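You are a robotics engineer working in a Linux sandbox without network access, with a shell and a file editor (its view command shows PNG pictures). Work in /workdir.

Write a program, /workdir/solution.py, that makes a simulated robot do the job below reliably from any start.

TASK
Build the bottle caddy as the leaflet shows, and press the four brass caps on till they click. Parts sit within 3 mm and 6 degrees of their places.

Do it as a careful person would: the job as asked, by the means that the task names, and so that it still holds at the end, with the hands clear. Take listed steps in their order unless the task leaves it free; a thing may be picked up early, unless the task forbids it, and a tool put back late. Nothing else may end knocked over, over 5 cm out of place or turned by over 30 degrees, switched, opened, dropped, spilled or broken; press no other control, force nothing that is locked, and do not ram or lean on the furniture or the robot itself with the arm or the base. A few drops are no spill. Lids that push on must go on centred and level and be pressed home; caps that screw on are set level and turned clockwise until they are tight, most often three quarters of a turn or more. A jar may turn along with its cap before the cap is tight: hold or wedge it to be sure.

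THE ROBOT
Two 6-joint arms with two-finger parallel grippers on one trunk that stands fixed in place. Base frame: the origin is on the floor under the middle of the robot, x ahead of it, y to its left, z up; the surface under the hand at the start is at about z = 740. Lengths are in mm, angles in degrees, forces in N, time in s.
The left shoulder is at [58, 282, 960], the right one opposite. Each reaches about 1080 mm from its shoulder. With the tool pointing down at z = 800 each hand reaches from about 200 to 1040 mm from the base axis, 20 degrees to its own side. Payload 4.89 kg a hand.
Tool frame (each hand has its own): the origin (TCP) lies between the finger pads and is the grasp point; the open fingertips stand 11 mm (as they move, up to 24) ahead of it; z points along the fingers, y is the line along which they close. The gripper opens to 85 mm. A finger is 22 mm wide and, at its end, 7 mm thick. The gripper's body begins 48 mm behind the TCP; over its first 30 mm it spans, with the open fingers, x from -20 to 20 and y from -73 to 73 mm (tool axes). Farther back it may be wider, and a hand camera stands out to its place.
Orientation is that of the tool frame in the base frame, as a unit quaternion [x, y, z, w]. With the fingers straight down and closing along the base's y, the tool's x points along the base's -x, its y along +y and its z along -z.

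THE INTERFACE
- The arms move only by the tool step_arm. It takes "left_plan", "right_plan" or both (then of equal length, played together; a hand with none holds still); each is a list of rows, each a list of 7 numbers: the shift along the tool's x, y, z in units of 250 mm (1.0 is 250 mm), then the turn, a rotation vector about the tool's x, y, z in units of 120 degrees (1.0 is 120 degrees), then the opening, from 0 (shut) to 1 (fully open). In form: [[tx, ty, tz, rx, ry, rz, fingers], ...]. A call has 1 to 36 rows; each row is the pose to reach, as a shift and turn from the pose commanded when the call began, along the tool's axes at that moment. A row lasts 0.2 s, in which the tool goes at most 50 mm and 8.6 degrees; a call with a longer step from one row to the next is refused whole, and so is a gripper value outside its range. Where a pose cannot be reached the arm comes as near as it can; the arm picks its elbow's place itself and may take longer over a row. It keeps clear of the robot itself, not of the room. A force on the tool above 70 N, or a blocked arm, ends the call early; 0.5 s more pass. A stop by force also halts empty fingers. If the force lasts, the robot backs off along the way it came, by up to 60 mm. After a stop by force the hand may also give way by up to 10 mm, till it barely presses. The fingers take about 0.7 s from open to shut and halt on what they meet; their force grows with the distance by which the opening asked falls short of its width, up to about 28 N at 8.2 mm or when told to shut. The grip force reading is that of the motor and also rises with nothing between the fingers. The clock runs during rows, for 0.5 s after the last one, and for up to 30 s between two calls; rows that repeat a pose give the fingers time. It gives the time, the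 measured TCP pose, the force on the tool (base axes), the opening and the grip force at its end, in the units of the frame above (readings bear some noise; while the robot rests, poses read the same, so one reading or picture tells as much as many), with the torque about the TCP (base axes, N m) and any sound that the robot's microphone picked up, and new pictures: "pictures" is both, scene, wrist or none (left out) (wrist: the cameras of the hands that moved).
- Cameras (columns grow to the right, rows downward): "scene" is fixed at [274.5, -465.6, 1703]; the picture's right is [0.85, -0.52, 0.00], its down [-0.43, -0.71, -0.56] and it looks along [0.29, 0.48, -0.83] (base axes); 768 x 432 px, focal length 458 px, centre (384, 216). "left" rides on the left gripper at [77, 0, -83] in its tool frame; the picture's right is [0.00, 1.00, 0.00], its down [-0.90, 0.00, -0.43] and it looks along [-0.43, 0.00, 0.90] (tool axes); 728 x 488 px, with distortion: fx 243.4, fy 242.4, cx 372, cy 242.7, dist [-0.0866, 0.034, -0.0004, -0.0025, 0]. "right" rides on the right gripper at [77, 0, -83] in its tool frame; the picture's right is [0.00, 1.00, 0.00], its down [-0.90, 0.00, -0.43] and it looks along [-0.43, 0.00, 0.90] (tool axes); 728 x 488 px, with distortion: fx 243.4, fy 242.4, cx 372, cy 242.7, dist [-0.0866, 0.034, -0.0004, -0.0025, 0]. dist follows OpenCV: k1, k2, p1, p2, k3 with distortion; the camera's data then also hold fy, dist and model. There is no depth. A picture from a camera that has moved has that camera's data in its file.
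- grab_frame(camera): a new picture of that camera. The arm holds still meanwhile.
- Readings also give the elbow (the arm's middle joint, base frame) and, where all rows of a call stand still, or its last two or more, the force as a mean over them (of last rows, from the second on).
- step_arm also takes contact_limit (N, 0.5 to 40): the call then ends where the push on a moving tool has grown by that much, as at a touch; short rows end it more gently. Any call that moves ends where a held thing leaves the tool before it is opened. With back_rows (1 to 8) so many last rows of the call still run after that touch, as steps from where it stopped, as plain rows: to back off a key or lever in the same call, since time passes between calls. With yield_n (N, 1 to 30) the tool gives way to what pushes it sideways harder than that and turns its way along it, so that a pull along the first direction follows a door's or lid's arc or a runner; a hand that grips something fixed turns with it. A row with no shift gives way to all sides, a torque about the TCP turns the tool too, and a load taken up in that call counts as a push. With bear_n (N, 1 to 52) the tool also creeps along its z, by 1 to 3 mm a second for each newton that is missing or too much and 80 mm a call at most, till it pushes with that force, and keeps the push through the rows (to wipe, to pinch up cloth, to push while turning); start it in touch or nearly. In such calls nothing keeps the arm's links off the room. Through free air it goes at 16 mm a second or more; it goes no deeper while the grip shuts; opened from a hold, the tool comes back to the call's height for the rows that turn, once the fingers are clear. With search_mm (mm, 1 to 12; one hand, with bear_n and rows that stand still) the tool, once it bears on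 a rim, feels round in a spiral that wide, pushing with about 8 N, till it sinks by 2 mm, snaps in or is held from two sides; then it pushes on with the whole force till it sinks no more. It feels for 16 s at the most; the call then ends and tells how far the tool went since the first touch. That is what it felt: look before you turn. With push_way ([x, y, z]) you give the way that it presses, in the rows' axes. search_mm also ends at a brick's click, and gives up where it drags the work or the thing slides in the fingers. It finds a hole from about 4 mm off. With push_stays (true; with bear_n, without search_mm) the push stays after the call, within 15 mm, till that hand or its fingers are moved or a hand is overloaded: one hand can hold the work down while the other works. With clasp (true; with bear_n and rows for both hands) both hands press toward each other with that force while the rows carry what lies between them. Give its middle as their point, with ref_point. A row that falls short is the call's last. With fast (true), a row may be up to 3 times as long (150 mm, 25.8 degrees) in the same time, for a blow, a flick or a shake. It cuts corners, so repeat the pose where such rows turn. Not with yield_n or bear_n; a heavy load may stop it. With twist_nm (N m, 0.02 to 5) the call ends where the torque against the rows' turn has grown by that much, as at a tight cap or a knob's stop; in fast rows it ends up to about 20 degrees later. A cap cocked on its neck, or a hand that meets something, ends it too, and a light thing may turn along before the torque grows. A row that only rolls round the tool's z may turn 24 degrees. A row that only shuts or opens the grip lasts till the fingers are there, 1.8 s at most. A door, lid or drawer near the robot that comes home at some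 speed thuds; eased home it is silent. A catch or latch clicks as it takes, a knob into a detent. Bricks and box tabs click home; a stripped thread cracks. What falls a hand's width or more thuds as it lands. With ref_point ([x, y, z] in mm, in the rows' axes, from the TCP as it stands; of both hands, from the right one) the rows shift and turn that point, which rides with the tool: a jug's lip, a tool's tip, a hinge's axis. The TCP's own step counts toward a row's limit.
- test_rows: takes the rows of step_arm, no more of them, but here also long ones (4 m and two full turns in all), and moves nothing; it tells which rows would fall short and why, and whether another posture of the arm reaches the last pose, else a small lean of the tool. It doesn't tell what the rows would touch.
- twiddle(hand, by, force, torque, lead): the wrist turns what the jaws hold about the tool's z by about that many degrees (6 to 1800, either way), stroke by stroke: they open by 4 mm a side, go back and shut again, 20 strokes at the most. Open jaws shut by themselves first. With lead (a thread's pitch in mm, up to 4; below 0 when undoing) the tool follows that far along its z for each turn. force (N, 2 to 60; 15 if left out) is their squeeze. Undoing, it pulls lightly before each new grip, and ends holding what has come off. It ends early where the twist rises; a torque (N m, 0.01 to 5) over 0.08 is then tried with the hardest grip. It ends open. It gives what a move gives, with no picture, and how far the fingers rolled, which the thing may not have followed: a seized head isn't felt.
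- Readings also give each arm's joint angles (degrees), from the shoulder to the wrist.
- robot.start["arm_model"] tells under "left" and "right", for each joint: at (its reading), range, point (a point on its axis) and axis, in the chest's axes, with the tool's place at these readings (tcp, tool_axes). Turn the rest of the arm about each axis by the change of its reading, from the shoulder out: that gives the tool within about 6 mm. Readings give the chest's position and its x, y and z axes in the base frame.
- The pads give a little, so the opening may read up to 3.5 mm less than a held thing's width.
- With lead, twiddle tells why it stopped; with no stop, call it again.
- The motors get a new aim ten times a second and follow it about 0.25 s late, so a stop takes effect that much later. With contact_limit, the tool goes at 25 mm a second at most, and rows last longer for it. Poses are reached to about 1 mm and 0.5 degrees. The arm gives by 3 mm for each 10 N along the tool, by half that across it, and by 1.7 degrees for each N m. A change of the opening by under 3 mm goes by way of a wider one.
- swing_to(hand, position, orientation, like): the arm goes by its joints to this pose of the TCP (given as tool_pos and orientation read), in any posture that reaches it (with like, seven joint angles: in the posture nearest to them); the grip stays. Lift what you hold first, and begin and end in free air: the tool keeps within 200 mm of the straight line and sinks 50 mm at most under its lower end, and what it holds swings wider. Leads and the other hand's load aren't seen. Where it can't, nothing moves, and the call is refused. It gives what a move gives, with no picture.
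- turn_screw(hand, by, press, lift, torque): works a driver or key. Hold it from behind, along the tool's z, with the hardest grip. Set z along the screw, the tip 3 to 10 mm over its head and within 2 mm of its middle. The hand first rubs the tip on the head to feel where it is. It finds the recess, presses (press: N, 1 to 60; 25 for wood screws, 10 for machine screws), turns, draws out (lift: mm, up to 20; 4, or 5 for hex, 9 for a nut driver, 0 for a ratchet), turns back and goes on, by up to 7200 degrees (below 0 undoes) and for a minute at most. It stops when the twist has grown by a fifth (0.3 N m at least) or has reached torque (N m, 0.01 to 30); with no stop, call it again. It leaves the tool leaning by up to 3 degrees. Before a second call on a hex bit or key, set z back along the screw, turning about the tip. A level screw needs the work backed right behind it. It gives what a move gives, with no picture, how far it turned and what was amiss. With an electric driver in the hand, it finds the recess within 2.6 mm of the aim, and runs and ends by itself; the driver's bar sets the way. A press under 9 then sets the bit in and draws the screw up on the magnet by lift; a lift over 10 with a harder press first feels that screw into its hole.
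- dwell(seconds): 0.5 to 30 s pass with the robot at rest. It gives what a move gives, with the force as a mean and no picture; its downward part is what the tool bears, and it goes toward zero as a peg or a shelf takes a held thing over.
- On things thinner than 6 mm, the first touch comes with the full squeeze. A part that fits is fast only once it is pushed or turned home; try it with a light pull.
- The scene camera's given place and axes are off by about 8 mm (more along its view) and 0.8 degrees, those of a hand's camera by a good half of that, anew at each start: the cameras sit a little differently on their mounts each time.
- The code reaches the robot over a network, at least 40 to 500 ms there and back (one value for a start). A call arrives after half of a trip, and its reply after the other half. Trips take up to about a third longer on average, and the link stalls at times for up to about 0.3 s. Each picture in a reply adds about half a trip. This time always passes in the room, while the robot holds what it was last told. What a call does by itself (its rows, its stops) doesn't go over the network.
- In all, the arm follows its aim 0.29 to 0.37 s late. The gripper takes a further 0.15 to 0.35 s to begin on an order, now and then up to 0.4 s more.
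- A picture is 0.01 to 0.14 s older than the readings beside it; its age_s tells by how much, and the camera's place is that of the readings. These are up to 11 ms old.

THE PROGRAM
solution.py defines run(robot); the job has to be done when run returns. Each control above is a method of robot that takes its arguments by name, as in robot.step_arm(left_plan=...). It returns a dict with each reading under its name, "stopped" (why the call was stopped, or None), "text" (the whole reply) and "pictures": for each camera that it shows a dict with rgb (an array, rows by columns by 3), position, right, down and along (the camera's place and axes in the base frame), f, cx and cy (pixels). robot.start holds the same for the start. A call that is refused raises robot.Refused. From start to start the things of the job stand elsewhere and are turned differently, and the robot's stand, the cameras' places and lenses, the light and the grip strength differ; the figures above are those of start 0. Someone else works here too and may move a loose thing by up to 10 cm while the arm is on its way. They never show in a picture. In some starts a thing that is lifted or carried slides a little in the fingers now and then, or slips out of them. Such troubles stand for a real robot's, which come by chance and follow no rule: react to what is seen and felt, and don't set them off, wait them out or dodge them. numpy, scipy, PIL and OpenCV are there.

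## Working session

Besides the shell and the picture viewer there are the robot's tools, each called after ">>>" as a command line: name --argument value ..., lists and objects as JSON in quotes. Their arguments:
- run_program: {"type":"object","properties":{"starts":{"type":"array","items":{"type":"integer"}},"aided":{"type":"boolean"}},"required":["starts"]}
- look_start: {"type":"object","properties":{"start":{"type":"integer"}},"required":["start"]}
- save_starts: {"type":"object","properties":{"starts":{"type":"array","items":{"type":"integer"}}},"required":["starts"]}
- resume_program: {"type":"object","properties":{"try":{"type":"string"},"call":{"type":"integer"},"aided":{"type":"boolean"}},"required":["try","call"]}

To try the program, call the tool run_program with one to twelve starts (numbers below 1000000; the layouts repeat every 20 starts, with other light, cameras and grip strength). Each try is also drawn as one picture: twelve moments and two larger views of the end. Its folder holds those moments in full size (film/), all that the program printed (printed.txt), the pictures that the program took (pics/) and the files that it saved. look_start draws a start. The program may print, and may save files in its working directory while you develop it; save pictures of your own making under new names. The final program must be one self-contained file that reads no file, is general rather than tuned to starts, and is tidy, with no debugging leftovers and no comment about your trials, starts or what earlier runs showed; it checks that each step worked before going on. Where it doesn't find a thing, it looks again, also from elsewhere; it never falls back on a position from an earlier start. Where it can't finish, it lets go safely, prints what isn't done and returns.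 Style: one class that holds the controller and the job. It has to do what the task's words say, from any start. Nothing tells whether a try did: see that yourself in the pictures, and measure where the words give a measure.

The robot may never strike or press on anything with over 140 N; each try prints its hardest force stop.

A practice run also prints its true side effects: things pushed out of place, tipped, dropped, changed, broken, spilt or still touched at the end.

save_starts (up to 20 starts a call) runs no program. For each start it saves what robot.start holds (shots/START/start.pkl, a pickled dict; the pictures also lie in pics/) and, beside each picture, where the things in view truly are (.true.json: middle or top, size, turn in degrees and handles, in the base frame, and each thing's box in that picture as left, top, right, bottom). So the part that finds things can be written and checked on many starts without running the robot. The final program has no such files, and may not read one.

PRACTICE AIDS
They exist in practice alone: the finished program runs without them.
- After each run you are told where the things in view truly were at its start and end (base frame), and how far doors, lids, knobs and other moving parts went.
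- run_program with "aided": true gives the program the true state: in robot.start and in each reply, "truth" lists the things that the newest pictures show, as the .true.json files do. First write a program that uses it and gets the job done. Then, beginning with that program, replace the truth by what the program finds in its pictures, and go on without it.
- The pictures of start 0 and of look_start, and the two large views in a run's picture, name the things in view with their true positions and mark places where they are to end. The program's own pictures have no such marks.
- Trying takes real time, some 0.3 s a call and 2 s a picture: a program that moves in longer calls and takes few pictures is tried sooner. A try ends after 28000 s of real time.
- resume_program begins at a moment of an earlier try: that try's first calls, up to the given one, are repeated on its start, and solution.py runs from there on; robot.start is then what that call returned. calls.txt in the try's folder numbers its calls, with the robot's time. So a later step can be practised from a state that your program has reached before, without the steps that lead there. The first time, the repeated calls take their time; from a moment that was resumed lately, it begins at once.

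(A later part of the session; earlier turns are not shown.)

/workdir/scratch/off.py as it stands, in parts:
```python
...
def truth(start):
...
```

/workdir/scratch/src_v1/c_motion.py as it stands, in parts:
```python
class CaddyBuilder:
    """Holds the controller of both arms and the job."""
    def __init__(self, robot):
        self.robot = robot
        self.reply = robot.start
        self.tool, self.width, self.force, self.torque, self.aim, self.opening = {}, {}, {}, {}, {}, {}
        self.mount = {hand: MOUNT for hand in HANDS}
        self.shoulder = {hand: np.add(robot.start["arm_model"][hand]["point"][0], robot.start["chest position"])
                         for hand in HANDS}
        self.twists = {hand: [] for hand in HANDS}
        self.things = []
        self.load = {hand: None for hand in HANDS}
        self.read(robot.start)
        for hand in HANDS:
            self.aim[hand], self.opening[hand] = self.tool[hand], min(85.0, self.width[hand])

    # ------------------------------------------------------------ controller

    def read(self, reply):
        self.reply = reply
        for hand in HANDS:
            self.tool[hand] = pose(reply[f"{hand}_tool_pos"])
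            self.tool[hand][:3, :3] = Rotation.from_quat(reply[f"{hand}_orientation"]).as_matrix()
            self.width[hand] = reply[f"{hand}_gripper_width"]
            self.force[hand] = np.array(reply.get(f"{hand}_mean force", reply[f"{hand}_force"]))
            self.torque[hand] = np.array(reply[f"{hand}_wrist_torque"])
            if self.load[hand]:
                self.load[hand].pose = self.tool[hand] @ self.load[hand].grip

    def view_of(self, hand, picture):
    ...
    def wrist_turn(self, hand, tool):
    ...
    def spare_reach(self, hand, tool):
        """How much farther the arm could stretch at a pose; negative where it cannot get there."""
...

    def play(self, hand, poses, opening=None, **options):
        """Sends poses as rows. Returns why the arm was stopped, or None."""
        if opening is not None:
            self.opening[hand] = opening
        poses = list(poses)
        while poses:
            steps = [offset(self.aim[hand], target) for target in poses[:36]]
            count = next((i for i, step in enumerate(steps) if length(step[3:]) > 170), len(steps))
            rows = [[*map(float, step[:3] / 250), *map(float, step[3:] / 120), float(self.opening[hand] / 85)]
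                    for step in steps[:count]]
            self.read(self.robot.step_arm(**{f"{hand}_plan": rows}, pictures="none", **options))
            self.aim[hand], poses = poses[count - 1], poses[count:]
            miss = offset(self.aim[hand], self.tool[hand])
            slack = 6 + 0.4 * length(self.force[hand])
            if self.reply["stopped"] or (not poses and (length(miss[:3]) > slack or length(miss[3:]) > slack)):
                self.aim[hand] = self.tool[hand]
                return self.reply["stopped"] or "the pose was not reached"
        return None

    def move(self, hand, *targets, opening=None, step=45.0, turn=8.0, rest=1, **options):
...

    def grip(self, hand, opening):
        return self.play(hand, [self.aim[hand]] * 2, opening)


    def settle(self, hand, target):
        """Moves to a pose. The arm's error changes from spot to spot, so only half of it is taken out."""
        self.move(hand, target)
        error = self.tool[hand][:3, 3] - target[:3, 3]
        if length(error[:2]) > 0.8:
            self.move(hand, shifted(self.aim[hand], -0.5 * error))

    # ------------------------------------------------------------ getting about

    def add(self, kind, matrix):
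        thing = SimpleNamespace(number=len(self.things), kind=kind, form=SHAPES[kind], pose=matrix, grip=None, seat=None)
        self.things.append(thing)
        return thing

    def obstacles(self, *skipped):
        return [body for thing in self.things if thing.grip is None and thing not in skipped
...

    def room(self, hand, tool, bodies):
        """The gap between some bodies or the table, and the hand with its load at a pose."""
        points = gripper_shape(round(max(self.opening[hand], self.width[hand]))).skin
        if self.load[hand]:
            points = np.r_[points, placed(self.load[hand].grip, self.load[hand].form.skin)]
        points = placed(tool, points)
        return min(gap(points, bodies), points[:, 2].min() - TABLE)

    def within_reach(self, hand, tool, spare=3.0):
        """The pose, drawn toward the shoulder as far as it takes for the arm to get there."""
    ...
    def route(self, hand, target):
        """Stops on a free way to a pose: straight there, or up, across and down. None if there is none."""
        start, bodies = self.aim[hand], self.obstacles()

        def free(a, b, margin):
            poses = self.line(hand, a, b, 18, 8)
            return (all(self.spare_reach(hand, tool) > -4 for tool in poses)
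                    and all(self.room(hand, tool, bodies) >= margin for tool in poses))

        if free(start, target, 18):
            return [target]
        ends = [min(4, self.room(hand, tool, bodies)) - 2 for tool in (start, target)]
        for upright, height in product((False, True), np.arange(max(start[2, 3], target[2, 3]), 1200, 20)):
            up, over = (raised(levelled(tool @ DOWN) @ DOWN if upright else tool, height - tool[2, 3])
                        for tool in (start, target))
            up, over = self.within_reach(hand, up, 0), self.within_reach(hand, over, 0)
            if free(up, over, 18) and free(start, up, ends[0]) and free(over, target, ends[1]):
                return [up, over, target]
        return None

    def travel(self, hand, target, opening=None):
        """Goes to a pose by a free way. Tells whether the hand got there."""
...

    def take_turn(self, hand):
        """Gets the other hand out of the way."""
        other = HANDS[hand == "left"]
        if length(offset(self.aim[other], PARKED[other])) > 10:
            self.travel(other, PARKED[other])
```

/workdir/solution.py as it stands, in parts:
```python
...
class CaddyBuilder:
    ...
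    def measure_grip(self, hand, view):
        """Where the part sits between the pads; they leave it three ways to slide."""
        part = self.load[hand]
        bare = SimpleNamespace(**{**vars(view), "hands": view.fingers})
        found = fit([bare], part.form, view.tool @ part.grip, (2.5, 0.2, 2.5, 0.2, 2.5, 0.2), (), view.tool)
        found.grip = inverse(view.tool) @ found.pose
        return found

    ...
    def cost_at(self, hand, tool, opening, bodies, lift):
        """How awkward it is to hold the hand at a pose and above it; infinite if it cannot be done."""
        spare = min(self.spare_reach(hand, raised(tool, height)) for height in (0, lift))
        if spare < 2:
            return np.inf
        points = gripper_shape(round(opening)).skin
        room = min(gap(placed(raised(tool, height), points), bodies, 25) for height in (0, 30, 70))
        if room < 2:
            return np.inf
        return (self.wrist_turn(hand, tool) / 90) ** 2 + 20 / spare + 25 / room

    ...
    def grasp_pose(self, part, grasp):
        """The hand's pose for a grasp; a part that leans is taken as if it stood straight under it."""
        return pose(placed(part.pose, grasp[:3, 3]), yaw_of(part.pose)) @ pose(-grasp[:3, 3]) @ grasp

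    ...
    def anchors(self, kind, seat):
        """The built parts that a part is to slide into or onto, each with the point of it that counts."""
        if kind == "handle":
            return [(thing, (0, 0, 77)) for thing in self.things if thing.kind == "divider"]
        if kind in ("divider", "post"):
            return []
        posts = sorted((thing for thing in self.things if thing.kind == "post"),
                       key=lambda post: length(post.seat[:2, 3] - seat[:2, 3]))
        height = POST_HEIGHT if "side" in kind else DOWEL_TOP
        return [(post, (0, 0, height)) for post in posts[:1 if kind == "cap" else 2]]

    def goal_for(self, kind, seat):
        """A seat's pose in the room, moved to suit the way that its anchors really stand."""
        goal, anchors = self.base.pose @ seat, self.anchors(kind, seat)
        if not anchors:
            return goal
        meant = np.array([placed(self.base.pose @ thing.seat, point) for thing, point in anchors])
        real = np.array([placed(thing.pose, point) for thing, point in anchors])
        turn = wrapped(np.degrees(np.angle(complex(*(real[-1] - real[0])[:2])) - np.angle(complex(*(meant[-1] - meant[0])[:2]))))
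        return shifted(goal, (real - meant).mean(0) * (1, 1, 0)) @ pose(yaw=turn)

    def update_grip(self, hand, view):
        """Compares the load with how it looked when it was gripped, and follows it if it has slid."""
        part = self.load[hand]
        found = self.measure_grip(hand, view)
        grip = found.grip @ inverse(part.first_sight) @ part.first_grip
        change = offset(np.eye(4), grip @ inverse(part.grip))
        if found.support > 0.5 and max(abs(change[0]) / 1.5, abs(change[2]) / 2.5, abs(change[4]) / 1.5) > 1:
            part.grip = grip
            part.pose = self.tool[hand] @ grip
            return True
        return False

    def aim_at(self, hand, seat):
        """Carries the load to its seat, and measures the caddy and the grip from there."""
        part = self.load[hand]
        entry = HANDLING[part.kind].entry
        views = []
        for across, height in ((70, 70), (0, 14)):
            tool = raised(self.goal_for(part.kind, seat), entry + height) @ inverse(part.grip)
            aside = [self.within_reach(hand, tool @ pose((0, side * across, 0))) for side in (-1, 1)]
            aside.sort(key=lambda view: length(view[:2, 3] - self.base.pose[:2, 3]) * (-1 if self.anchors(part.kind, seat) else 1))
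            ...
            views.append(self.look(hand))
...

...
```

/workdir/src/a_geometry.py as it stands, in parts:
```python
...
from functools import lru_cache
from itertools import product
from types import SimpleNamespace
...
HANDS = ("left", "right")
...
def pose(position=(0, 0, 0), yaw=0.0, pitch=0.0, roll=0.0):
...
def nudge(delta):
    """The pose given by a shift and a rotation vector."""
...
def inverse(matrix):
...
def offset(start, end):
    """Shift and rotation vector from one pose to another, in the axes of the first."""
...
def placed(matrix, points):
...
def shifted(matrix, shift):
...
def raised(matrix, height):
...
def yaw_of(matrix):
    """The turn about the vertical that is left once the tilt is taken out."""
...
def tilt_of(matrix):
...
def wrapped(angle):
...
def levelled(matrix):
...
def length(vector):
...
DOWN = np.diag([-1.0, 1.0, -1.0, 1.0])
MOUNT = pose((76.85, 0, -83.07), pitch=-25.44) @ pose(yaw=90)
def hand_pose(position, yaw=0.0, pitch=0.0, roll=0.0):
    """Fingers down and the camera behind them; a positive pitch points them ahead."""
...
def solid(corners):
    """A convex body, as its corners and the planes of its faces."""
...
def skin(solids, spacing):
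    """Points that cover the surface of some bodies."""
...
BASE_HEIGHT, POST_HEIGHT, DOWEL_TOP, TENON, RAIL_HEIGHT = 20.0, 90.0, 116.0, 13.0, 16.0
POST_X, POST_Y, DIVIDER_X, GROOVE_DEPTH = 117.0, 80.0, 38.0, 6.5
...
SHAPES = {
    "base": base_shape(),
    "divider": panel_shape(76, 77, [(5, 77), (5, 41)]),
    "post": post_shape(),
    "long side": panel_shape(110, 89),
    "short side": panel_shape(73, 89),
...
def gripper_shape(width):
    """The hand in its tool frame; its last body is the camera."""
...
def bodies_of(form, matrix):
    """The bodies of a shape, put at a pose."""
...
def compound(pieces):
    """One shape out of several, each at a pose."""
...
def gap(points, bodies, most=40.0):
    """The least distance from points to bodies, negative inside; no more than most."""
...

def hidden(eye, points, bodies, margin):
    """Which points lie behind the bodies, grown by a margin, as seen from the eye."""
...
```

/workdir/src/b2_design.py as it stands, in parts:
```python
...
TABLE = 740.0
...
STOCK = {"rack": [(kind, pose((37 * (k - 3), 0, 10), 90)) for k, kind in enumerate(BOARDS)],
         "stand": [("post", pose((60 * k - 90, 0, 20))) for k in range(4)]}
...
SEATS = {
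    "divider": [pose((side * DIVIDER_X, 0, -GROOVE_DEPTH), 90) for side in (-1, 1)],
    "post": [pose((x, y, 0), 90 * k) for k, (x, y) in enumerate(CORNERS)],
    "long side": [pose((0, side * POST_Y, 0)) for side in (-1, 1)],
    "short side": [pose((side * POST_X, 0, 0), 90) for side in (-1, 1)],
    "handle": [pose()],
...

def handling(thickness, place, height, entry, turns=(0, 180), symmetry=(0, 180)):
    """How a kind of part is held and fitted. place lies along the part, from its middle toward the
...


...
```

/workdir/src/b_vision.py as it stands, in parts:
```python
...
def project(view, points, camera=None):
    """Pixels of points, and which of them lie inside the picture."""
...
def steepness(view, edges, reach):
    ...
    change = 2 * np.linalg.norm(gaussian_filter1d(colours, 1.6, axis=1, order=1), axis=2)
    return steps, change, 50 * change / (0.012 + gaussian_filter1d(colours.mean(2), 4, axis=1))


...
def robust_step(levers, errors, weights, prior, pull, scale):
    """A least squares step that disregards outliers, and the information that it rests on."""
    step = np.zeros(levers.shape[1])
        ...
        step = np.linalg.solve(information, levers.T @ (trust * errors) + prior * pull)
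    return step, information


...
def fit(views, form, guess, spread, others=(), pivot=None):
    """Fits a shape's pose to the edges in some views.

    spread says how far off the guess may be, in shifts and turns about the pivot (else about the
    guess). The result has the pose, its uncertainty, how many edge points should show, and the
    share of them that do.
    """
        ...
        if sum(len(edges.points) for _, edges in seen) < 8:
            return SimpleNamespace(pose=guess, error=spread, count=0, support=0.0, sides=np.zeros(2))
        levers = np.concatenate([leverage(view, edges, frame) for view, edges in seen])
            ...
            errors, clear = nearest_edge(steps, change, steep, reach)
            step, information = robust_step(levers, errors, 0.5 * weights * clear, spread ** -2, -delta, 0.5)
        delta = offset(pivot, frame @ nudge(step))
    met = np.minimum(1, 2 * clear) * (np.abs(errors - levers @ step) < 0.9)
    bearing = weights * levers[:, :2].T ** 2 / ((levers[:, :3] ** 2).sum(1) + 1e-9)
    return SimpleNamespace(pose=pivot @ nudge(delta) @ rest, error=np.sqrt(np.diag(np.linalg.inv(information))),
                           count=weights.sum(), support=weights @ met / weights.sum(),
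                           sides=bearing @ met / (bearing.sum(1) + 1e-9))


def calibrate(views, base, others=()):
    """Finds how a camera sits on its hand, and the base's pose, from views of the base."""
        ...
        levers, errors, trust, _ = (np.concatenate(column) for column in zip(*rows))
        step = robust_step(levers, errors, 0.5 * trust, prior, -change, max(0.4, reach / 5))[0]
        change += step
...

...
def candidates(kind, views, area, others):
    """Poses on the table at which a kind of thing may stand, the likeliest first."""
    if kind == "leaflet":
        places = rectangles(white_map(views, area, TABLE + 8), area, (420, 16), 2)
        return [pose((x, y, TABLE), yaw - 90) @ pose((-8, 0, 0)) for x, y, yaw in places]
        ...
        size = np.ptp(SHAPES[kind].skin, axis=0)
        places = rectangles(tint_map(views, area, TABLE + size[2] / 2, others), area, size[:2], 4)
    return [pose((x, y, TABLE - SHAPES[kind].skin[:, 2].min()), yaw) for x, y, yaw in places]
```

```bash
cd /workdir && python3 - <<'E'
p='src/b_vision.py'; s=open(p).read()
s=s.replace('''    bearing = weights * levers[:, :2].T ** 2 / ((levers[:, :3] ** 2).sum(1) + 1e-9)
    return SimpleNamespace(pose=pivot @ nudge(delta) @ rest, error=np.sqrt(np.diag(np.linalg.inv(information))),
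                           count=weights.sum(), support=weights @ met / weights.sum(),
                           sides=bearing @ met / (bearing.sum(1) + 1e-9))''','''    newest = weights * (np.arange(len(weights)) >= len(weights) - len(seen[-1][1].points))
    bearing = weights * levers[:, :2].T ** 2 / ((levers[:, :3] ** 2).sum(1) + 1e-9)
    overall, newest, *sides = (share @ met / (share.sum() + 1e-9) for share in (weights, newest, *bearing))
    return SimpleNamespace(pose=pivot @ nudge(delta) @ rest, count=weights.sum(), parts=(overall, newest, *sides),
                           support=min(overall, newest + 0.15, min(sides) + 0.2))''')
s=s.replace('return SimpleNamespace(pose=guess, error=spread, count=0, support=0.0, sides=np.zeros(2))','return SimpleNamespace(pose=guess, count=0, support=0.0, parts=np.zeros(4))')
s=s.replace('''    guess). The result has the pose, its uncertainty, how many edge points should show, and the
    share of them that do.''','''    guess). The result has the pose, how many edge points should show, and as its support the share
    of them that do; that is cut where the last view, or the edges across one axis, do much worse.''')
s=s.replace('''            step, information = robust_step(levers, errors, 0.5 * weights * clear, spread ** -2, -delta, 0.5)''','''            step = robust_step(levers, errors, 0.5 * weights * clear, spread ** -2, -delta, 0.5)''')
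s=s.replace('''    """A least squares step that disregards outliers, and the information that it rests on."""''','''    """A least squares step that disregards outliers."""''')
s=s.replace("    return step, information\n","    return step\n").replace("max(0.4, reach / 5))[0]","max(0.4, reach / 5))")
s=s.replace('''def calibrate(views''','''def clearest(views, points, others, count):
    """The views that show most of some points, and from nearest; the best comes last."""
    points = points[::len(points) // 60 + 1]

    def merit(view):
        eye = view.camera[:3, 3]
        shown = project(view, points)[1] & ~hidden(eye, points, view.hands + others, 0)
        return shown.mean() ** 3 / length(points.mean(0) - eye)

    return sorted(views, key=merit)[-count:]


def calibrate(views''')
s=s.replace("area, (420, 16), 2)","area, (420, 16), 4)").replace("area, size[:2], 4)","area, size[:2], 6)")
open(p,'w').write(s)

p='src/b2_design.py'; s=open(p).read()
i=s.index('def handling')
s=s[:i]+'''def handling(thickness, place, height, entry, store=None, turns=(0, 180), symmetry=(0, 180)):
    """How a kind of part is held and fitted. place lies along the part, from its middle toward the
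    camera; entry is the height over its seat at which it meets its hole, groove or pin. It can be
    gripped and stored in each of the turns, and fits its seat in each turn of its symmetry."""
    grasps = [pose(yaw=turn) @ hand_pose((-place, 0, height)) for turn in turns]
    return SimpleNamespace(thickness=thickness, grasps=grasps, entry=entry, store=store, turns=turns, symmetry=symmetry)


AROUND = tuple(range(0, 360, 30))
HANDLING = {
    "divider": handling(6, 0, 79, GROOVE_DEPTH, "rack"),
    "post": handling(24, 0, 80, TENON, "stand", turns=(0, 90, 180, 270), symmetry=[0]),
    "long side": handling(6, 10, 84, POST_HEIGHT, "rack"),
    "short side": handling(6, 0, 84, POST_HEIGHT, "rack"),
    "handle": handling(9, 0, 192, 89, "rack"),
    "long rail": handling(24, 15, 26.5, DOWEL_TOP - POST_HEIGHT),
    "short rail": handling(24, 32, 26.5, DOWEL_TOP - POST_HEIGHT - 8),
    "cap": handling(20, 0, 26.5, DOWEL_TOP - POST_HEIGHT - RAIL_HEIGHT, turns=AROUND, symmetry=AROUND),
}
STORE_DEPTH = {"rack": 21.0, "stand": TENON, None: 0.0}
# Slanting grasps, for a long side that stands too close to the handle board to be taken from above.
END_GRASPS = [pose(yaw=turn) @ hand_pose((-100 * end, 0, 84), pitch=45 * end) for turn in (0, 180) for end in (-1, 1)]

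PARKED = {"left": hand_pose((420, 520, 1050)), "right": hand_pose((420, -520, 1050))}
SURVEY = {"left": [(520, 130), (720, 340), (560, 640), (450, 400)],
          "right": [(720, -380), (720, -90), (440, -90), (440, -380)]}
WORK_AREA = ((250, 1050), (-620, 660))
SEEN = 0.45
'''
open(p,'w').write(s)

p='src/c_motion.py'; s=open(p).read()
s=s.replace('''        self.things = []
        self.load = {hand: None for hand in HANDS}
        self.read(robot.start)
        for hand in HANDS:
            self.aim[hand], self.opening[hand] = self.tool[hand], min(85.0, self.width[hand])
''','''        self.load = {hand: None for hand in HANDS}
        self.clicked = False
        self.read(robot.start)
        for hand in HANDS:
            self.aim[hand], self.opening[hand] = self.tool[hand], min(85.0, self.width[hand])
        self.things = []
        self.furniture = {kind: self.add(kind) for kind in ("leaflet", "base", "rack", "stand")}
        self.base, self.table = self.furniture["base"], None
        for store, stock in STOCK.items():
            for kind, place in stock:
                self.add(kind, place, self.furniture[store])
        for kind, seats in SEATS.items():
            for _ in seats[len(self.of_kind(kind)):]:
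                self.add(kind)
''')
s=s.replace('''            if self.load[hand]:
                self.load[hand].pose = self.tool[hand] @ self.load[hand].grip
''','''        heard = reply.get("heard") or ""
        if "snap" in heard or "pop" in heard:
            self.clicked = heard.rfind("snap") > heard.rfind("pop")
        for hand, part in self.load.items():
            if part:
                part.pose = self.tool[hand] @ part.grip
                if self.width[hand] < HANDLING[part.kind].thickness / 2:
                    part.grip = self.load[hand] = None
                    part.lost, self.aim[hand] = True, self.tool[hand]
                    raise RuntimeError("it slipped out of the fingers")
''')
s=s.replace('''            self.aim[hand], poses = poses[count - 1], poses[count:]
            miss = offset(self.aim[hand], self.tool[hand])
            slack = 6 + 0.4 * length(self.force[hand])
            if self.reply["stopped"] or (not poses and (length(miss[:3]) > slack or length(miss[3:]) > slack)):
                self.aim[hand] = self.tool[hand]
''','''            self.aim[hand], poses = poses[count - 1], poses[count:]
            if not (self.reply["stopped"] or poses or self.arrived(hand)):
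                self.read(self.robot.dwell(seconds=0.7))
            if self.reply["stopped"] or not (poses or self.arrived(hand)):
                self.aim[hand] = self.tool[hand]
''')
s=s.replace('''    def play(self''','''    def arrived(self, hand):
        miss = offset(self.aim[hand], self.tool[hand])
        return max(length(miss[:3]), length(miss[3:])) < 6 + 0.4 * length(self.force[hand])

    def play(self''')
s=s.replace('''opening)


    def settle''','''opening)

    def settle''')
i=s.index('    # ------------------------------------------------------------ getting about'); j=s.index('    def room(')
s=s[:i]+'''    # ------------------------------------------------------------ the things on the table

    def add(self, kind, matrix=np.eye(4), holder=None):
        """A thing's holder is what it stands in; its grip is its pose in the hand that has it, and
        its seat is its place on the base once it is built in. It is lost until it has been found."""
        self.things.append(SimpleNamespace(number=len(self.things), kind=kind, form=SHAPES[kind], pose=matrix,
                                           holder=holder, grip=None, seat=None, lost=holder is None))
        return self.things[-1]

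    def of_kind(self, kind):
        return [thing for thing in self.things if thing.kind == kind]

    def group(self, thing):
        """A thing with all that stands in it."""
        return [thing] + [other for other in self.things if other.holder is thing]

    def whole(self, thing):
        return compound([(each.form, inverse(thing.pose) @ each.pose) for each in self.group(thing)])

    def put(self, thing, matrix):
        change = matrix @ inverse(thing.pose)
        for each in self.group(thing):
            each.pose = change @ each.pose
        thing.lost = False

    def obstacles(self, *skipped):
        return [body for thing in self.things
                if thing.grip is None and not (thing.holder or thing).lost and all(thing is not s for s in skipped)
                for body in bodies_of(thing.form, thing.pose)]

    # ------------------------------------------------------------ getting about

'''+s[j:]
s=s.replace('''        ends = [min(4, self.room(hand, tool, bodies)) - 2 for tool in (start, target)]
''','''        ends = [min(4, self.room(hand, tool, bodies)) - 2 for tool in (start, target)]
        if ends[1] < -2:
            return None
''')
i=s.index('    def take_turn')
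s=s[:i]+'''    def go(self, hand, *choices, opening=None):
        """Goes to the first of some poses that it can get to."""
        if not any(self.travel(hand, target, opening) for target in choices):
            raise RuntimeError("the hand found no free way")

    def park(self, hand):
        if length(offset(self.aim[hand], PARKED[hand])) > 10:
            self.go(hand, PARKED[hand], raised(PARKED[hand], 80))

    def take_turn(self, hand):
        """Gets the other hand out of the way."""
        self.park(HANDS[hand == "left"])
'''
open(p,'w').write(s)
E
cat > src/d_job.py <<'E'

    # ------------------------------------------------------------ finding

    def look_down(self, hand, spots):
        self.take_turn(hand)
        return [self.look(hand) for x, y in spots
                if any(self.travel(hand, self.within_reach(hand, hand_pose((x, y, z), pitch=-20))) for z in (1020, 1080))]

    def survey(self, shift=(0, 0)):
        return [view for hand in HANDS for view in self.look_down(hand, np.add(SURVEY[hand], shift))]

    def searches(self, thing, views):
        """Views with the area to search in them: those given, else some from above the place
        where a thing was, and then views of the whole table from ever other places."""
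        if views:
            yield views, WORK_AREA
        else:
            x, y, _ = thing.pose[:3, 3]
            spots = [(x + 30, y - 140), (x + 190, y), (x + 30, y + 140)]
            yield self.look_down(HANDS[y < 40], spots), ((x - 260, x + 260), (y - 260, y + 260))
        for shift in ((-60, 70), (50, -80), (0, 0)):
            yield self.survey(shift), WORK_AREA

    def sightings(self, thing, views, area):
        """The poses at which the views show such a thing, other than the known ones; the clearest first."""
        others, form, results = self.obstacles(), self.whole(thing), []
        variants = [pose((x, 0, 0), yaw) for x in (0, -37, 37) for yaw in (0, 180)] if thing.kind == "rack" else [pose()]
        for rank, guess in enumerate(candidates(thing.kind, views, area, others)):
            if thing.kind != "leaflet" and abs(yaw_of(inverse(thing.pose) @ guess)) > 90:
                guess = guess @ pose(yaw=180)
            near = clearest(views, placed(guess, thing.form.skin), others, 1 if self.table is None else 2)
            for variant in variants:
                found = fit(near, form, guess @ variant, (7, 7, 2 if self.table is None else 0.3, 0, 0, 2.5), others)
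                if found.support > SEEN and found.count > 15:
                    results.append((found.support - 0.03 * rank, shifted(found.pose, (0, 0, guess[2, 3] - found.pose[2, 3]))))
        poses = []
        for _, matrix in sorted(results, key=lambda result: -result[0]):
            if gap(placed(matrix, thing.form.skin), others) > -4:
                poses.append(matrix)
                others = others + bodies_of(thing.form, matrix)
        return poses

    def find(self, things, views=()):
        """Looks for those of some things that are lost, until all are found."""
        lost = [thing for thing in things if thing.lost]
        for views, area in self.searches(lost[0], views) if lost else ():
            for kind in dict.fromkeys(thing.kind for thing in lost):
                alike = [thing for thing in lost if thing.kind == kind]
                for thing, matrix in zip(alike, self.sightings(alike[0], views, area)):
                    self.put(thing, matrix)
            lost = [thing for thing in lost if thing.lost]
            if not lost:
                return
        if lost:
            raise RuntimeError("not found: " + ", ".join(thing.kind for thing in lost))

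    def calibration_views(self, hand):
        side = 1 if hand == "left" else -1
        centre = self.base.pose[:3, 3]
        x, y, _ = centre - self.shoulder[hand]
        ahead = np.degrees(np.arctan2(y, x))
        views = []
        for yaw, pitch, across, distance in ((0, -15, 150, 220), (0, 25, 0, 190), (0, -15, -150, 220), (0, -38, 0, 180),
                                             (-90, -38, 0, 180), (-90, 0, 0, 110), (90, 0, 0, 110), (90, -38, 0, 180),
                                             (160, -10, 0, 150)):
            tool = hand_pose(centre, ahead + side * yaw, pitch) @ pose((-45, side * across, -distance))
            for lift in range(0, 150, 30):
                tried = self.within_reach(hand, raised(tool, lift), 10)
                if self.room(hand, tried, self.obstacles()) >= 35 and self.travel(hand, tried):
                    views.append(self.look(hand))
                    break
        return views

    def calibrate_camera(self, hand):
        """Finds how a camera sits on its hand. Returns the views that it took."""
        for _ in range(3):
            self.find([self.base])
            self.take_turn(hand)
            views = self.calibration_views(hand)
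            found = calibrate(views, self.base.pose, self.obstacles(self.base)) if len(views) > 4 else None
            if found and np.sort(found.supports)[0] > 0.35 and np.median(found.supports) > 0.6:
                self.mount[hand], self.base.pose = found.mount, found.pose
                return views
            self.base.lost = True
        raise RuntimeError(f"the {hand} camera could not be calibrated")

    def turn_posts(self, views):
        """Finds which way the grooves of the posts face; they are all packed alike."""
        posts, merits = self.of_kind("post"), np.zeros(4)
        for post in posts:
            others = self.obstacles(post)
            near = clearest(views, placed(post.pose, post.form.skin), others, 3)
            merits += [fit(near, post.form, post.pose @ pose(yaw=90 * k), (2, 2, 0.5, 0.5, 0.5, 2), others).support
                       for k in range(4)]
        for post in posts:
            post.pose = post.pose @ pose(yaw=90 * merits.argmax())

    def take_stock(self):
        """Finds all things and calibrates both cameras."""
        views = self.survey()
        self.find(self.furniture.values(), views)
        views += self.calibrate_camera("right") + self.calibrate_camera("left")
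        for view in views:
            view.camera = view.tool @ self.mount[view.hand]
        for thing in (self.furniture[kind] for kind in ("leaflet", "rack", "stand")):
            near = clearest(views, placed(thing.pose, thing.form.skin), self.obstacles(*self.group(thing)), 3)
            self.measure(thing, near, (6, 6, 0, 0, 0, 1))
        self.turn_posts(views)
        self.table = ()
        self.find(self.things, views)
        self.table = solid(np.concatenate([placed(thing.pose, thing.form.skin) for thing in self.things]))

    # ------------------------------------------------------------ measuring

    def measure(self, thing, views, spread, point=(0, 0, 0), widen=1):
        """Refines a thing's pose from some views, and tells whether they bear it out. spread holds
        about a point of the thing, and is widened by a factor if the fit is poor."""
        form, others, pivot = self.whole(thing), self.obstacles(*self.group(thing)), thing.pose @ pose(point)
        found = fit(views, form, thing.pose, spread, others, pivot)
        if found.support < 0.7 and widen > 1:
            wider = fit(views, form, thing.pose, np.multiply(spread, widen), others, pivot)
            found = wider if wider.support > found.support + 0.1 else found
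        self.last_fit = found
        seen = found.support > (SEEN if len(self.group(thing)) == 1 else SEEN - 0.12)
        if seen:
            self.put(thing, found.pose)
        return seen

    def measure_base(self, views):
        return self.measure(self.base, views, (2, 2, 0, 0, 0, 1), widen=4)

    def measure_grip(self, hand, view, grip, widen=1):
        """Where the part sits between the pads; they leave it three ways to slide."""
        bare = SimpleNamespace(**{**vars(view), "hands": view.fingers})
        spread = np.array([2.5 * widen, 0.2, 2.5 * widen, 0.2, 2.5 * widen, 0.2])
        found = fit([bare], self.load[hand].form, view.tool @ grip, spread, (), view.tool)
        found.grip = inverse(view.tool) @ found.pose
        return found

    def update_grip(self, hand, view):
        """Compares the load with how it looked when it was gripped, and follows it if it has slid."""
        part = self.load[hand]
        found = self.measure_grip(hand, view, part.grip)
        if found.support < part.first_sight.support - 0.15:
            wider = self.measure_grip(hand, view, part.grip, 3)
            found = wider if wider.support > found.support + 0.1 else found
        grip = found.grip @ inverse(part.first_sight.grip) @ part.first_grip
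        change = offset(np.eye(4), grip @ inverse(part.grip))
        if found.support > SEEN and max(abs(change[0]) / 1.5, abs(change[2]) / 2.5, abs(change[4]) / 1.5) > 1:
            part.grip, part.pose = grip, self.tool[hand] @ grip

    def anchors(self, kind, seat):
        """The built parts that a part is to slide into or onto, each with the point of it that counts."""
        if kind == "handle":
            return [(divider, (0, 0, 77)) for divider in self.of_kind("divider")]
        if kind in ("divider", "post"):
            return []
        posts = sorted(self.of_kind("post"), key=lambda post: length(post.seat[:2, 3] - seat[:2, 3]))
        height = POST_HEIGHT if "side" in kind else DOWEL_TOP
        return [(post, (0, 0, height)) for post in posts[:1 if kind == "cap" else 2]]

    def goal_for(self, kind, seat):
        """A seat's pose in the room, moved to suit the way that its anchors really stand."""
        goal, anchors = self.base.pose @ seat, self.anchors(kind, seat)
        if not anchors:
            return goal
        meant = np.array([placed(self.base.pose @ thing.seat, point) for thing, point in anchors])
        real = np.array([placed(thing.pose, point) for thing, point in anchors])
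        headings = [np.angle(complex(*(points[-1] - points[0])[:2]), deg=True) for points in (meant, real)]
        return shifted(goal, (real - meant).mean(0) * (1, 1, 0)) @ pose(yaw=wrapped(headings[1] - headings[0]))

    # ------------------------------------------------------------ planning

    def opening_for(self, part):
        return HANDLING[part.kind].thickness + (16 if part.kind in ("post", "cap") else 14)

    def cost_at(self, hand, tool, opening, bodies, lift):
        """How awkward it is to hold the hand at a pose and above it; infinite if it cannot be done."""
        spare = min(self.spare_reach(hand, raised(tool, height)) for height in (0, lift))
        if spare < 2:
            return np.inf
        points = gripper_shape(round(opening)).skin
        room = min(gap(placed(raised(tool, height), points), bodies, 25) for height in (0, 30, 70))
        if room < 2:
            return np.inf
        return (self.wrist_turn(hand, tool) / 90) ** 2 + 20 / spare + 25 / room

    def plan(self, part, start, goal, turns, lift, grasps=None):
        """The handiest way to bring a part from one pose to another, in one of some turns; or None."""
        bodies, opening = self.obstacles(part), self.opening_for(part)
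        costs, best = {}, None

        def cost(hand, tool, lift):
            key = (hand, lift, *(tool[:3].round(1) + 0.0).flat)
            if key not in costs:
                costs[key] = self.cost_at(hand, tool, opening, bodies, lift)
            return costs[key]

        for hand, grasp, turn in product(HANDS, grasps or HANDLING[part.kind].grasps, turns):
            total = cost(hand, levelled(start) @ grasp, 50)
            if total < np.inf:
                total += cost(hand, goal @ pose(yaw=turn) @ grasp, lift)
            if total < (best.cost if best else np.inf):
                best = SimpleNamespace(part=part, hand=hand, grasp=grasp, turn=pose(yaw=turn), cost=total)
        return best

    def plan_seat(self, part, start, seat):
        how = HANDLING[part.kind]
        return self.plan(part, start, self.base.pose @ seat, how.symmetry, how.entry + 15)

    def free_places(self, part):
        """Where a part can be left: empty places of its store, else on the table; those midway between the arms first."""
        how, others = HANDLING[part.kind], [thing for thing in self.things if thing is not part]
        if how.store:
            places = [self.furniture[how.store].pose @ place for kind, place in STOCK[how.store]
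                      if HANDLING[kind].thickness == how.thickness]
        else:
            places = [pose((x, y, TABLE), yaw) for x in range(360, 760, 25) for y in range(-400, 400, 25)
                      for yaw in ((0,) if part.kind == "cap" else (0, 90, 45, 135))]
        bodies = self.obstacles(part)
        for place in sorted(places, key=lambda place: length(place[:2, 3] - (500, 0))):
            if how.store:
                if all(length(thing.pose[:3, 3] - place[:3, 3]) > 8 for thing in others):
                    yield place
            elif (gap(placed(place, part.form.skin), bodies) > 30
                  and not hidden_outside(placed(raised(place, 1), part.form.skin), self.table)):
                yield place

    # ------------------------------------------------------------ handling

    def grasp_pose(self, part, grasp):
        """The hand's pose for a grasp; a part that leans is taken as if it stood straight under it."""
        return pose(placed(part.pose, grasp[:3, 3]), yaw_of(part.pose)) @ pose(-grasp[:3, 3]) @ grasp

    def sight(self, hand, part, grasp):
        """Comes down over a part and measures it from two heights."""
        top = (0, 0, part.form.skin[:, 2].max())
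        spread = (3, 3, 0.5, 0, 0, 0) if part.kind == "cap" else (3, 3, 0.5, 1, 0.3, 2) if part.holder else (3, 3, 0.5, 0, 0, 2)
        views = []
        for height in (110, 55):
            above = [self.within_reach(hand, raised(self.grasp_pose(part, grasp), height + more)) for more in (0, 30)]
            self.go(hand, *above, opening=self.opening_for(part))
            views.append(self.look(hand))
            seen = self.measure(part, views, spread, top, widen=3)
            if not seen and (len(views) == 2 or not part.holder and self.last_fit.count > 15):
                (part.holder or part).lost = True
                raise RuntimeError("it is not where it was")

    def pick(self, hand, part, grasp):
        how = HANDLING[part.kind]
        self.take_turn(hand)
        self.sight(hand, part, grasp)
        self.settle(hand, raised(self.grasp_pose(part, grasp), 30))
        blocked = self.move(hand, raised(self.aim[hand], -30), contact_limit=5)
        if not blocked:
            self.grip(hand, 0)
        if blocked or abs(self.width[hand] - how.thickness + 0.7) > 2.5:
            self.release(hand, part)
            raise RuntimeError("the fingers did not get hold of it")
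        lift = max(35, how.entry + 12) if part.holder is self.base else 35
        slid = offset(self.tool[hand], self.grasp_pose(part, grasp)) * (1, 0, 1, 0, 1, 0)
        part.grip = part.first_grip = nudge(slid) @ inverse(grasp)
        part.holder, self.load[hand] = None, part
        part.first_sight = self.measure_grip(hand, self.look(hand), part.grip)
        self.move(hand, raised(self.aim[hand], lift), step=12)

    def release(self, hand, part):
        part.grip = self.load[hand] = None
        self.grip(hand, self.opening_for(part))
        self.move(hand, raised(self.aim[hand], 50), step=20)

    def beside(self, hand, tool, across, back=0):
        """Poses to either side of a pose."""
        return [self.within_reach(hand, tool @ pose((0, side * across, -back))) for side in (-1, 1)]

    def aim_at(self, hand, seat):
        """Carries the load to its seat, and measures the caddy and the grip from there."""
        part = self.load[hand]
        anchors, views = self.anchors(part.kind, seat), []
        for across, height in ((70, 70), (0, 14)):
            tool = raised(self.goal_for(part.kind, seat), HANDLING[part.kind].entry + height) @ inverse(part.grip)
            choices = sorted(self.beside(hand, tool, across), reverse=bool(anchors),
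                             key=lambda choice: length(choice[:2, 3] - self.base.pose[:2, 3]))
            self.go(hand, *choices, self.within_reach(hand, raised(tool, 15)))
            views.append(self.look(hand))
            self.update_grip(hand, views[-1])
            if not self.measure_base(views) and self.last_fit.count > 100:
                self.move(hand, self.within_reach(hand, raised(self.aim[hand], 100)))
                self.base.lost = True
                raise RuntimeError("the base is not where it was")
            for thing, point in anchors:
                self.measure(thing, views, (1, 1, 0.05, 0.7, 0.7, 1), point)
        return self.goal_for(part.kind, seat)

    def height_over(self, hand, goal):
        return self.load[hand].pose[2, 3] - goal[2, 3]

    def lower(self, hand, goal, height, speed, push=4):
        """Lowers the load toward a height over its goal. Tells whether a push stopped it."""
        drop = self.height_over(hand, goal) - height
        return drop > 0 and bool(self.move(hand, raised(self.aim[hand], -drop), step=speed / 5, contact_limit=push))

    def wiggle(self, hand, radius):
        """Presses lightly and goes round in small circles. Returns the push that is left."""
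        centre = raised(self.aim[hand], min(0, self.tool[hand][2, 3] - 1.5 - self.aim[hand][2, 3]))
        angles = np.linspace(0, 3.5 * np.pi, 21) if radius else []
        circles = [shifted(centre, radius * min(1, 0.3 + a / 4) * np.array([np.cos(a), np.sin(a), 0])) for a in angles]
        self.play(hand, circles + [centre] * 4)
        return self.force[hand][2]

    def slide_in(self, hand, goal, entry, aside):
        """Lowers the load until it rests at its goal, or on a rim that wiggling does not clear. Once
        it is in its guides it is kept a little aside, away from the parts that it has to pass."""
        self.play(hand, [self.aim[hand]] * 3)
        free = self.force[hand][2]
        for _ in range(7):
            if not self.lower(hand, goal, entry - 5, 6):
                if length(aside):
                    self.move(hand, shifted(self.aim[hand], aside))
                    aside = (0, 0, 0)
                if not self.lower(hand, goal, 3, 12):
                    self.lower(hand, goal, -5, 6)
            radii = (0,) if self.height_over(hand, goal) < 2 else (0, 1.5, 2.8)
            if self.clicked or all(self.wiggle(hand, radius) - free > 1.5 or self.clicked for radius in radii):
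                break
        return self.clicked or self.height_over(hand, goal) < 3

    def insert(self, hand, goal, entry, aside=(0, 0, 0), click=False):
        """Brings the load down to its goal; where it meets a rim, it is lifted and tried a little aside."""
        part, height = self.load[hand], entry
        self.clicked = False
        for along, across in ((0, 0), (0, 0), (0, 1.2), (0, -1.2), (1.5, 0), (-1.5, 0)):
            self.settle(hand, raised(goal @ pose((along, across, 0)), height + 3) @ inverse(part.grip))
            down = self.slide_in(hand, goal, height, aside)
            for push in (7, 10) if click and down else ():
                if not self.clicked:
                    self.lower(hand, goal, -6, 4, push)
            if self.clicked if click else down:
                return
            height = entry if click else min(entry, self.height_over(hand, goal))
            self.move(hand, raised(self.aim[hand], height + 6 - self.height_over(hand, goal)))
            self.update_grip(hand, self.look(hand))
        self.move(hand, raised(self.aim[hand], entry + 12 - self.height_over(hand, goal)), step=10)
        raise RuntimeError("it did not go in")

    def put_down(self, hand, place):
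        part = self.load[hand]
        store = HANDLING[part.kind].store
        self.go(hand, raised(place, STORE_DEPTH[store] + 15) @ inverse(part.grip))
        self.update_grip(hand, self.look(hand))
        self.insert(hand, place, STORE_DEPTH[store])
        self.release(hand, part)
        part.pose, part.holder = place, self.furniture.get(store)

    def empty_hands(self):
        """Puts down what a hand still holds, so that it can be gripped afresh."""
        for hand, part in self.load.items():
            for place in self.free_places(part) if part else ():
                bodies, opening = self.obstacles(), self.opening_for(part)
                places = [place @ pose(yaw=turn) for turn in HANDLING[part.kind].turns]
                costs = [self.cost_at(hand, each @ inverse(part.grip), opening, bodies, 50) for each in places]
                if min(costs) < np.inf:
                    self.put_down(hand, places[np.argmin(costs)])
                    break
            if self.load[hand]:
                raise RuntimeError("there is no place to put it down")

    # ------------------------------------------------------------ the job

    def relay(self, parts, seat):
        """Brings one of some parts to a place from which a hand can take it to its seat."""
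        for part in parts:
            how = HANDLING[part.kind]
            for place in islice(self.free_places(part), 60):
                if self.plan_seat(part, place, seat):
                    plan = self.plan(part, part.pose, place, how.turns, 50)
                    if not plan and part.kind == "long side":
                        plan = self.plan(part, part.pose, place, how.turns, 50, END_GRASPS)
                    if plan:
                        self.pick(plan.hand, part, plan.grasp)
                        self.put_down(plan.hand, place @ plan.turn)
                        return

    def choose(self, kind, seat):
        """The handiest plan for a seat. A part that is there already, but sits badly, goes first."""
        parts = [part for part in self.of_kind(kind) if part.seat is None]
        parts = [part for part in parts if part.holder is self.base] or parts
        for last_try in (False, True):
            plans = [plan for plan in (self.plan_seat(part, part.pose, seat) for part in parts) if plan]
            if plans:
                return min(plans, key=lambda plan: plan.cost)
            if not last_try:
                self.relay(parts, seat)
        raise RuntimeError("no hand can bring it to its place")

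    def sits_well(self, hand, part, seat):
        """Looks at a part that has been let go, if need be from both sides."""
        views, corners = [], np.concatenate([body.corners for body in part.form.solids])
        spread = (1.5, 1.5, 1.5, 0, 0, 0) if part.kind == "cap" else (1.5, 1.5, 2, 1.2, 1.2, 0.7)
        for tool in sorted(self.beside(hand, self.aim[hand], 90, 30), key=lambda tool: -self.spare_reach(hand, tool)):
            if self.travel(hand, tool):
                views.append(self.look(hand))
                self.measure_base(views)
                if self.measure(part, views, spread, (0, 0, corners[:, 2].max()), widen=4):
                    errors = placed(inverse(self.base.pose @ seat) @ part.pose, corners) - corners
                    if length(errors.mean(0)) < 2.8 and errors[:, 2].max() < 3.5:
                        return True
        return False

    def install(self, kind, seat):
        """Brings a part to a seat, and checks that it sits there."""
        self.empty_hands()
        self.find(self.things)
        plan = self.choose(kind, seat)
        hand, part, seat = plan.hand, plan.part, seat @ plan.turn
        self.pick(hand, part, plan.grasp)
        goal = self.aim_at(hand, seat)
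        outward = (goal[:3, 3] - self.base.pose[:3, 3]) * (1, 1, 0)
        aside = 0.8 * outward / length(outward) if "side" in kind or "rail" in kind else (0, 0, 0)
        self.insert(hand, goal, HANDLING[kind].entry, aside, click=kind == "cap")
        self.release(hand, part)
        part.pose, part.holder = goal, self.base
        if kind == "cap" and not self.clicked or not self.sits_well(hand, part, seat):
            raise RuntimeError("it does not sit well")
        part.seat = seat

    def persist(self, name, step, *arguments):
        """Does a step, and begins it anew where it went wrong. Tells whether it got done."""
        for _ in range(5):
            try:
                step(*arguments)
                return True
            except (RuntimeError, self.robot.Refused) as trouble:
                print(f"{name}: {trouble}")
        return False

    def build(self):
        """Takes the leaflet's steps in their order, as far as they succeed."""
        if not self.persist("finding the parts", self.take_stock):
            return
        for kind, seats in SEATS.items():
            for seat in sorted(seats, key=lambda seat: -length((self.base.pose @ seat)[:3, 3] - self.shoulder["right"])):
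                if not self.persist(kind, self.install, kind, seat):
                    return

    def finish(self):
        """Lets go, takes the hands away and tells what is not done."""
        self.persist("letting go", self.empty_hands)
        for hand in HANDS:
            self.persist("parking", self.park, hand)
        left = [thing.kind for thing in self.things if thing.kind in SEATS and thing.seat is None]
        print("Not done, still to be fitted: " + ", ".join(left) if left else "The caddy is built and all four caps clicked.")
E
python3 - <<'E'
p='/workdir/src/a_geometry.py'; s=open(p).read()
s=s.replace("from itertools import product","from itertools import islice, product")
s=s.replace('''def hidden(eye''','''def encloses(body, points):
    return (points @ body.planes[:, :3].T + body.planes[:, 3]).max() < 0


def hidden(eye''')
open(p,'w').write(s)
p='/workdir/src/d_job.py'; s=open(p).read()
s=s.replace('''            elif (gap(placed(place, part.form.skin), bodies) > 30
                  and not hidden_outside(placed(raised(place, 1), part.form.skin), self.table)):
                yield place
''','''            else:
                points = placed(raised(place, 1), part.form.skin)
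                if encloses(self.table, points) and gap(points, bodies) > 30:
                    yield place
''')
open(p,'w').write(s)
E
cat > src/z_run.py <<'E'


def run(robot):
    builder = CaddyBuilder(robot)
    builder.build()
    builder.finish()
E
cat > src/dev_log.py <<'E'


import pickle as _pickle, time as _time, traceback as _tb
def _K(t): return {'corner post':'post','slotted divider':'divider','handle board':'handle','caddy base':'base','post cap':'cap'}.get(t['name'],t['name'])
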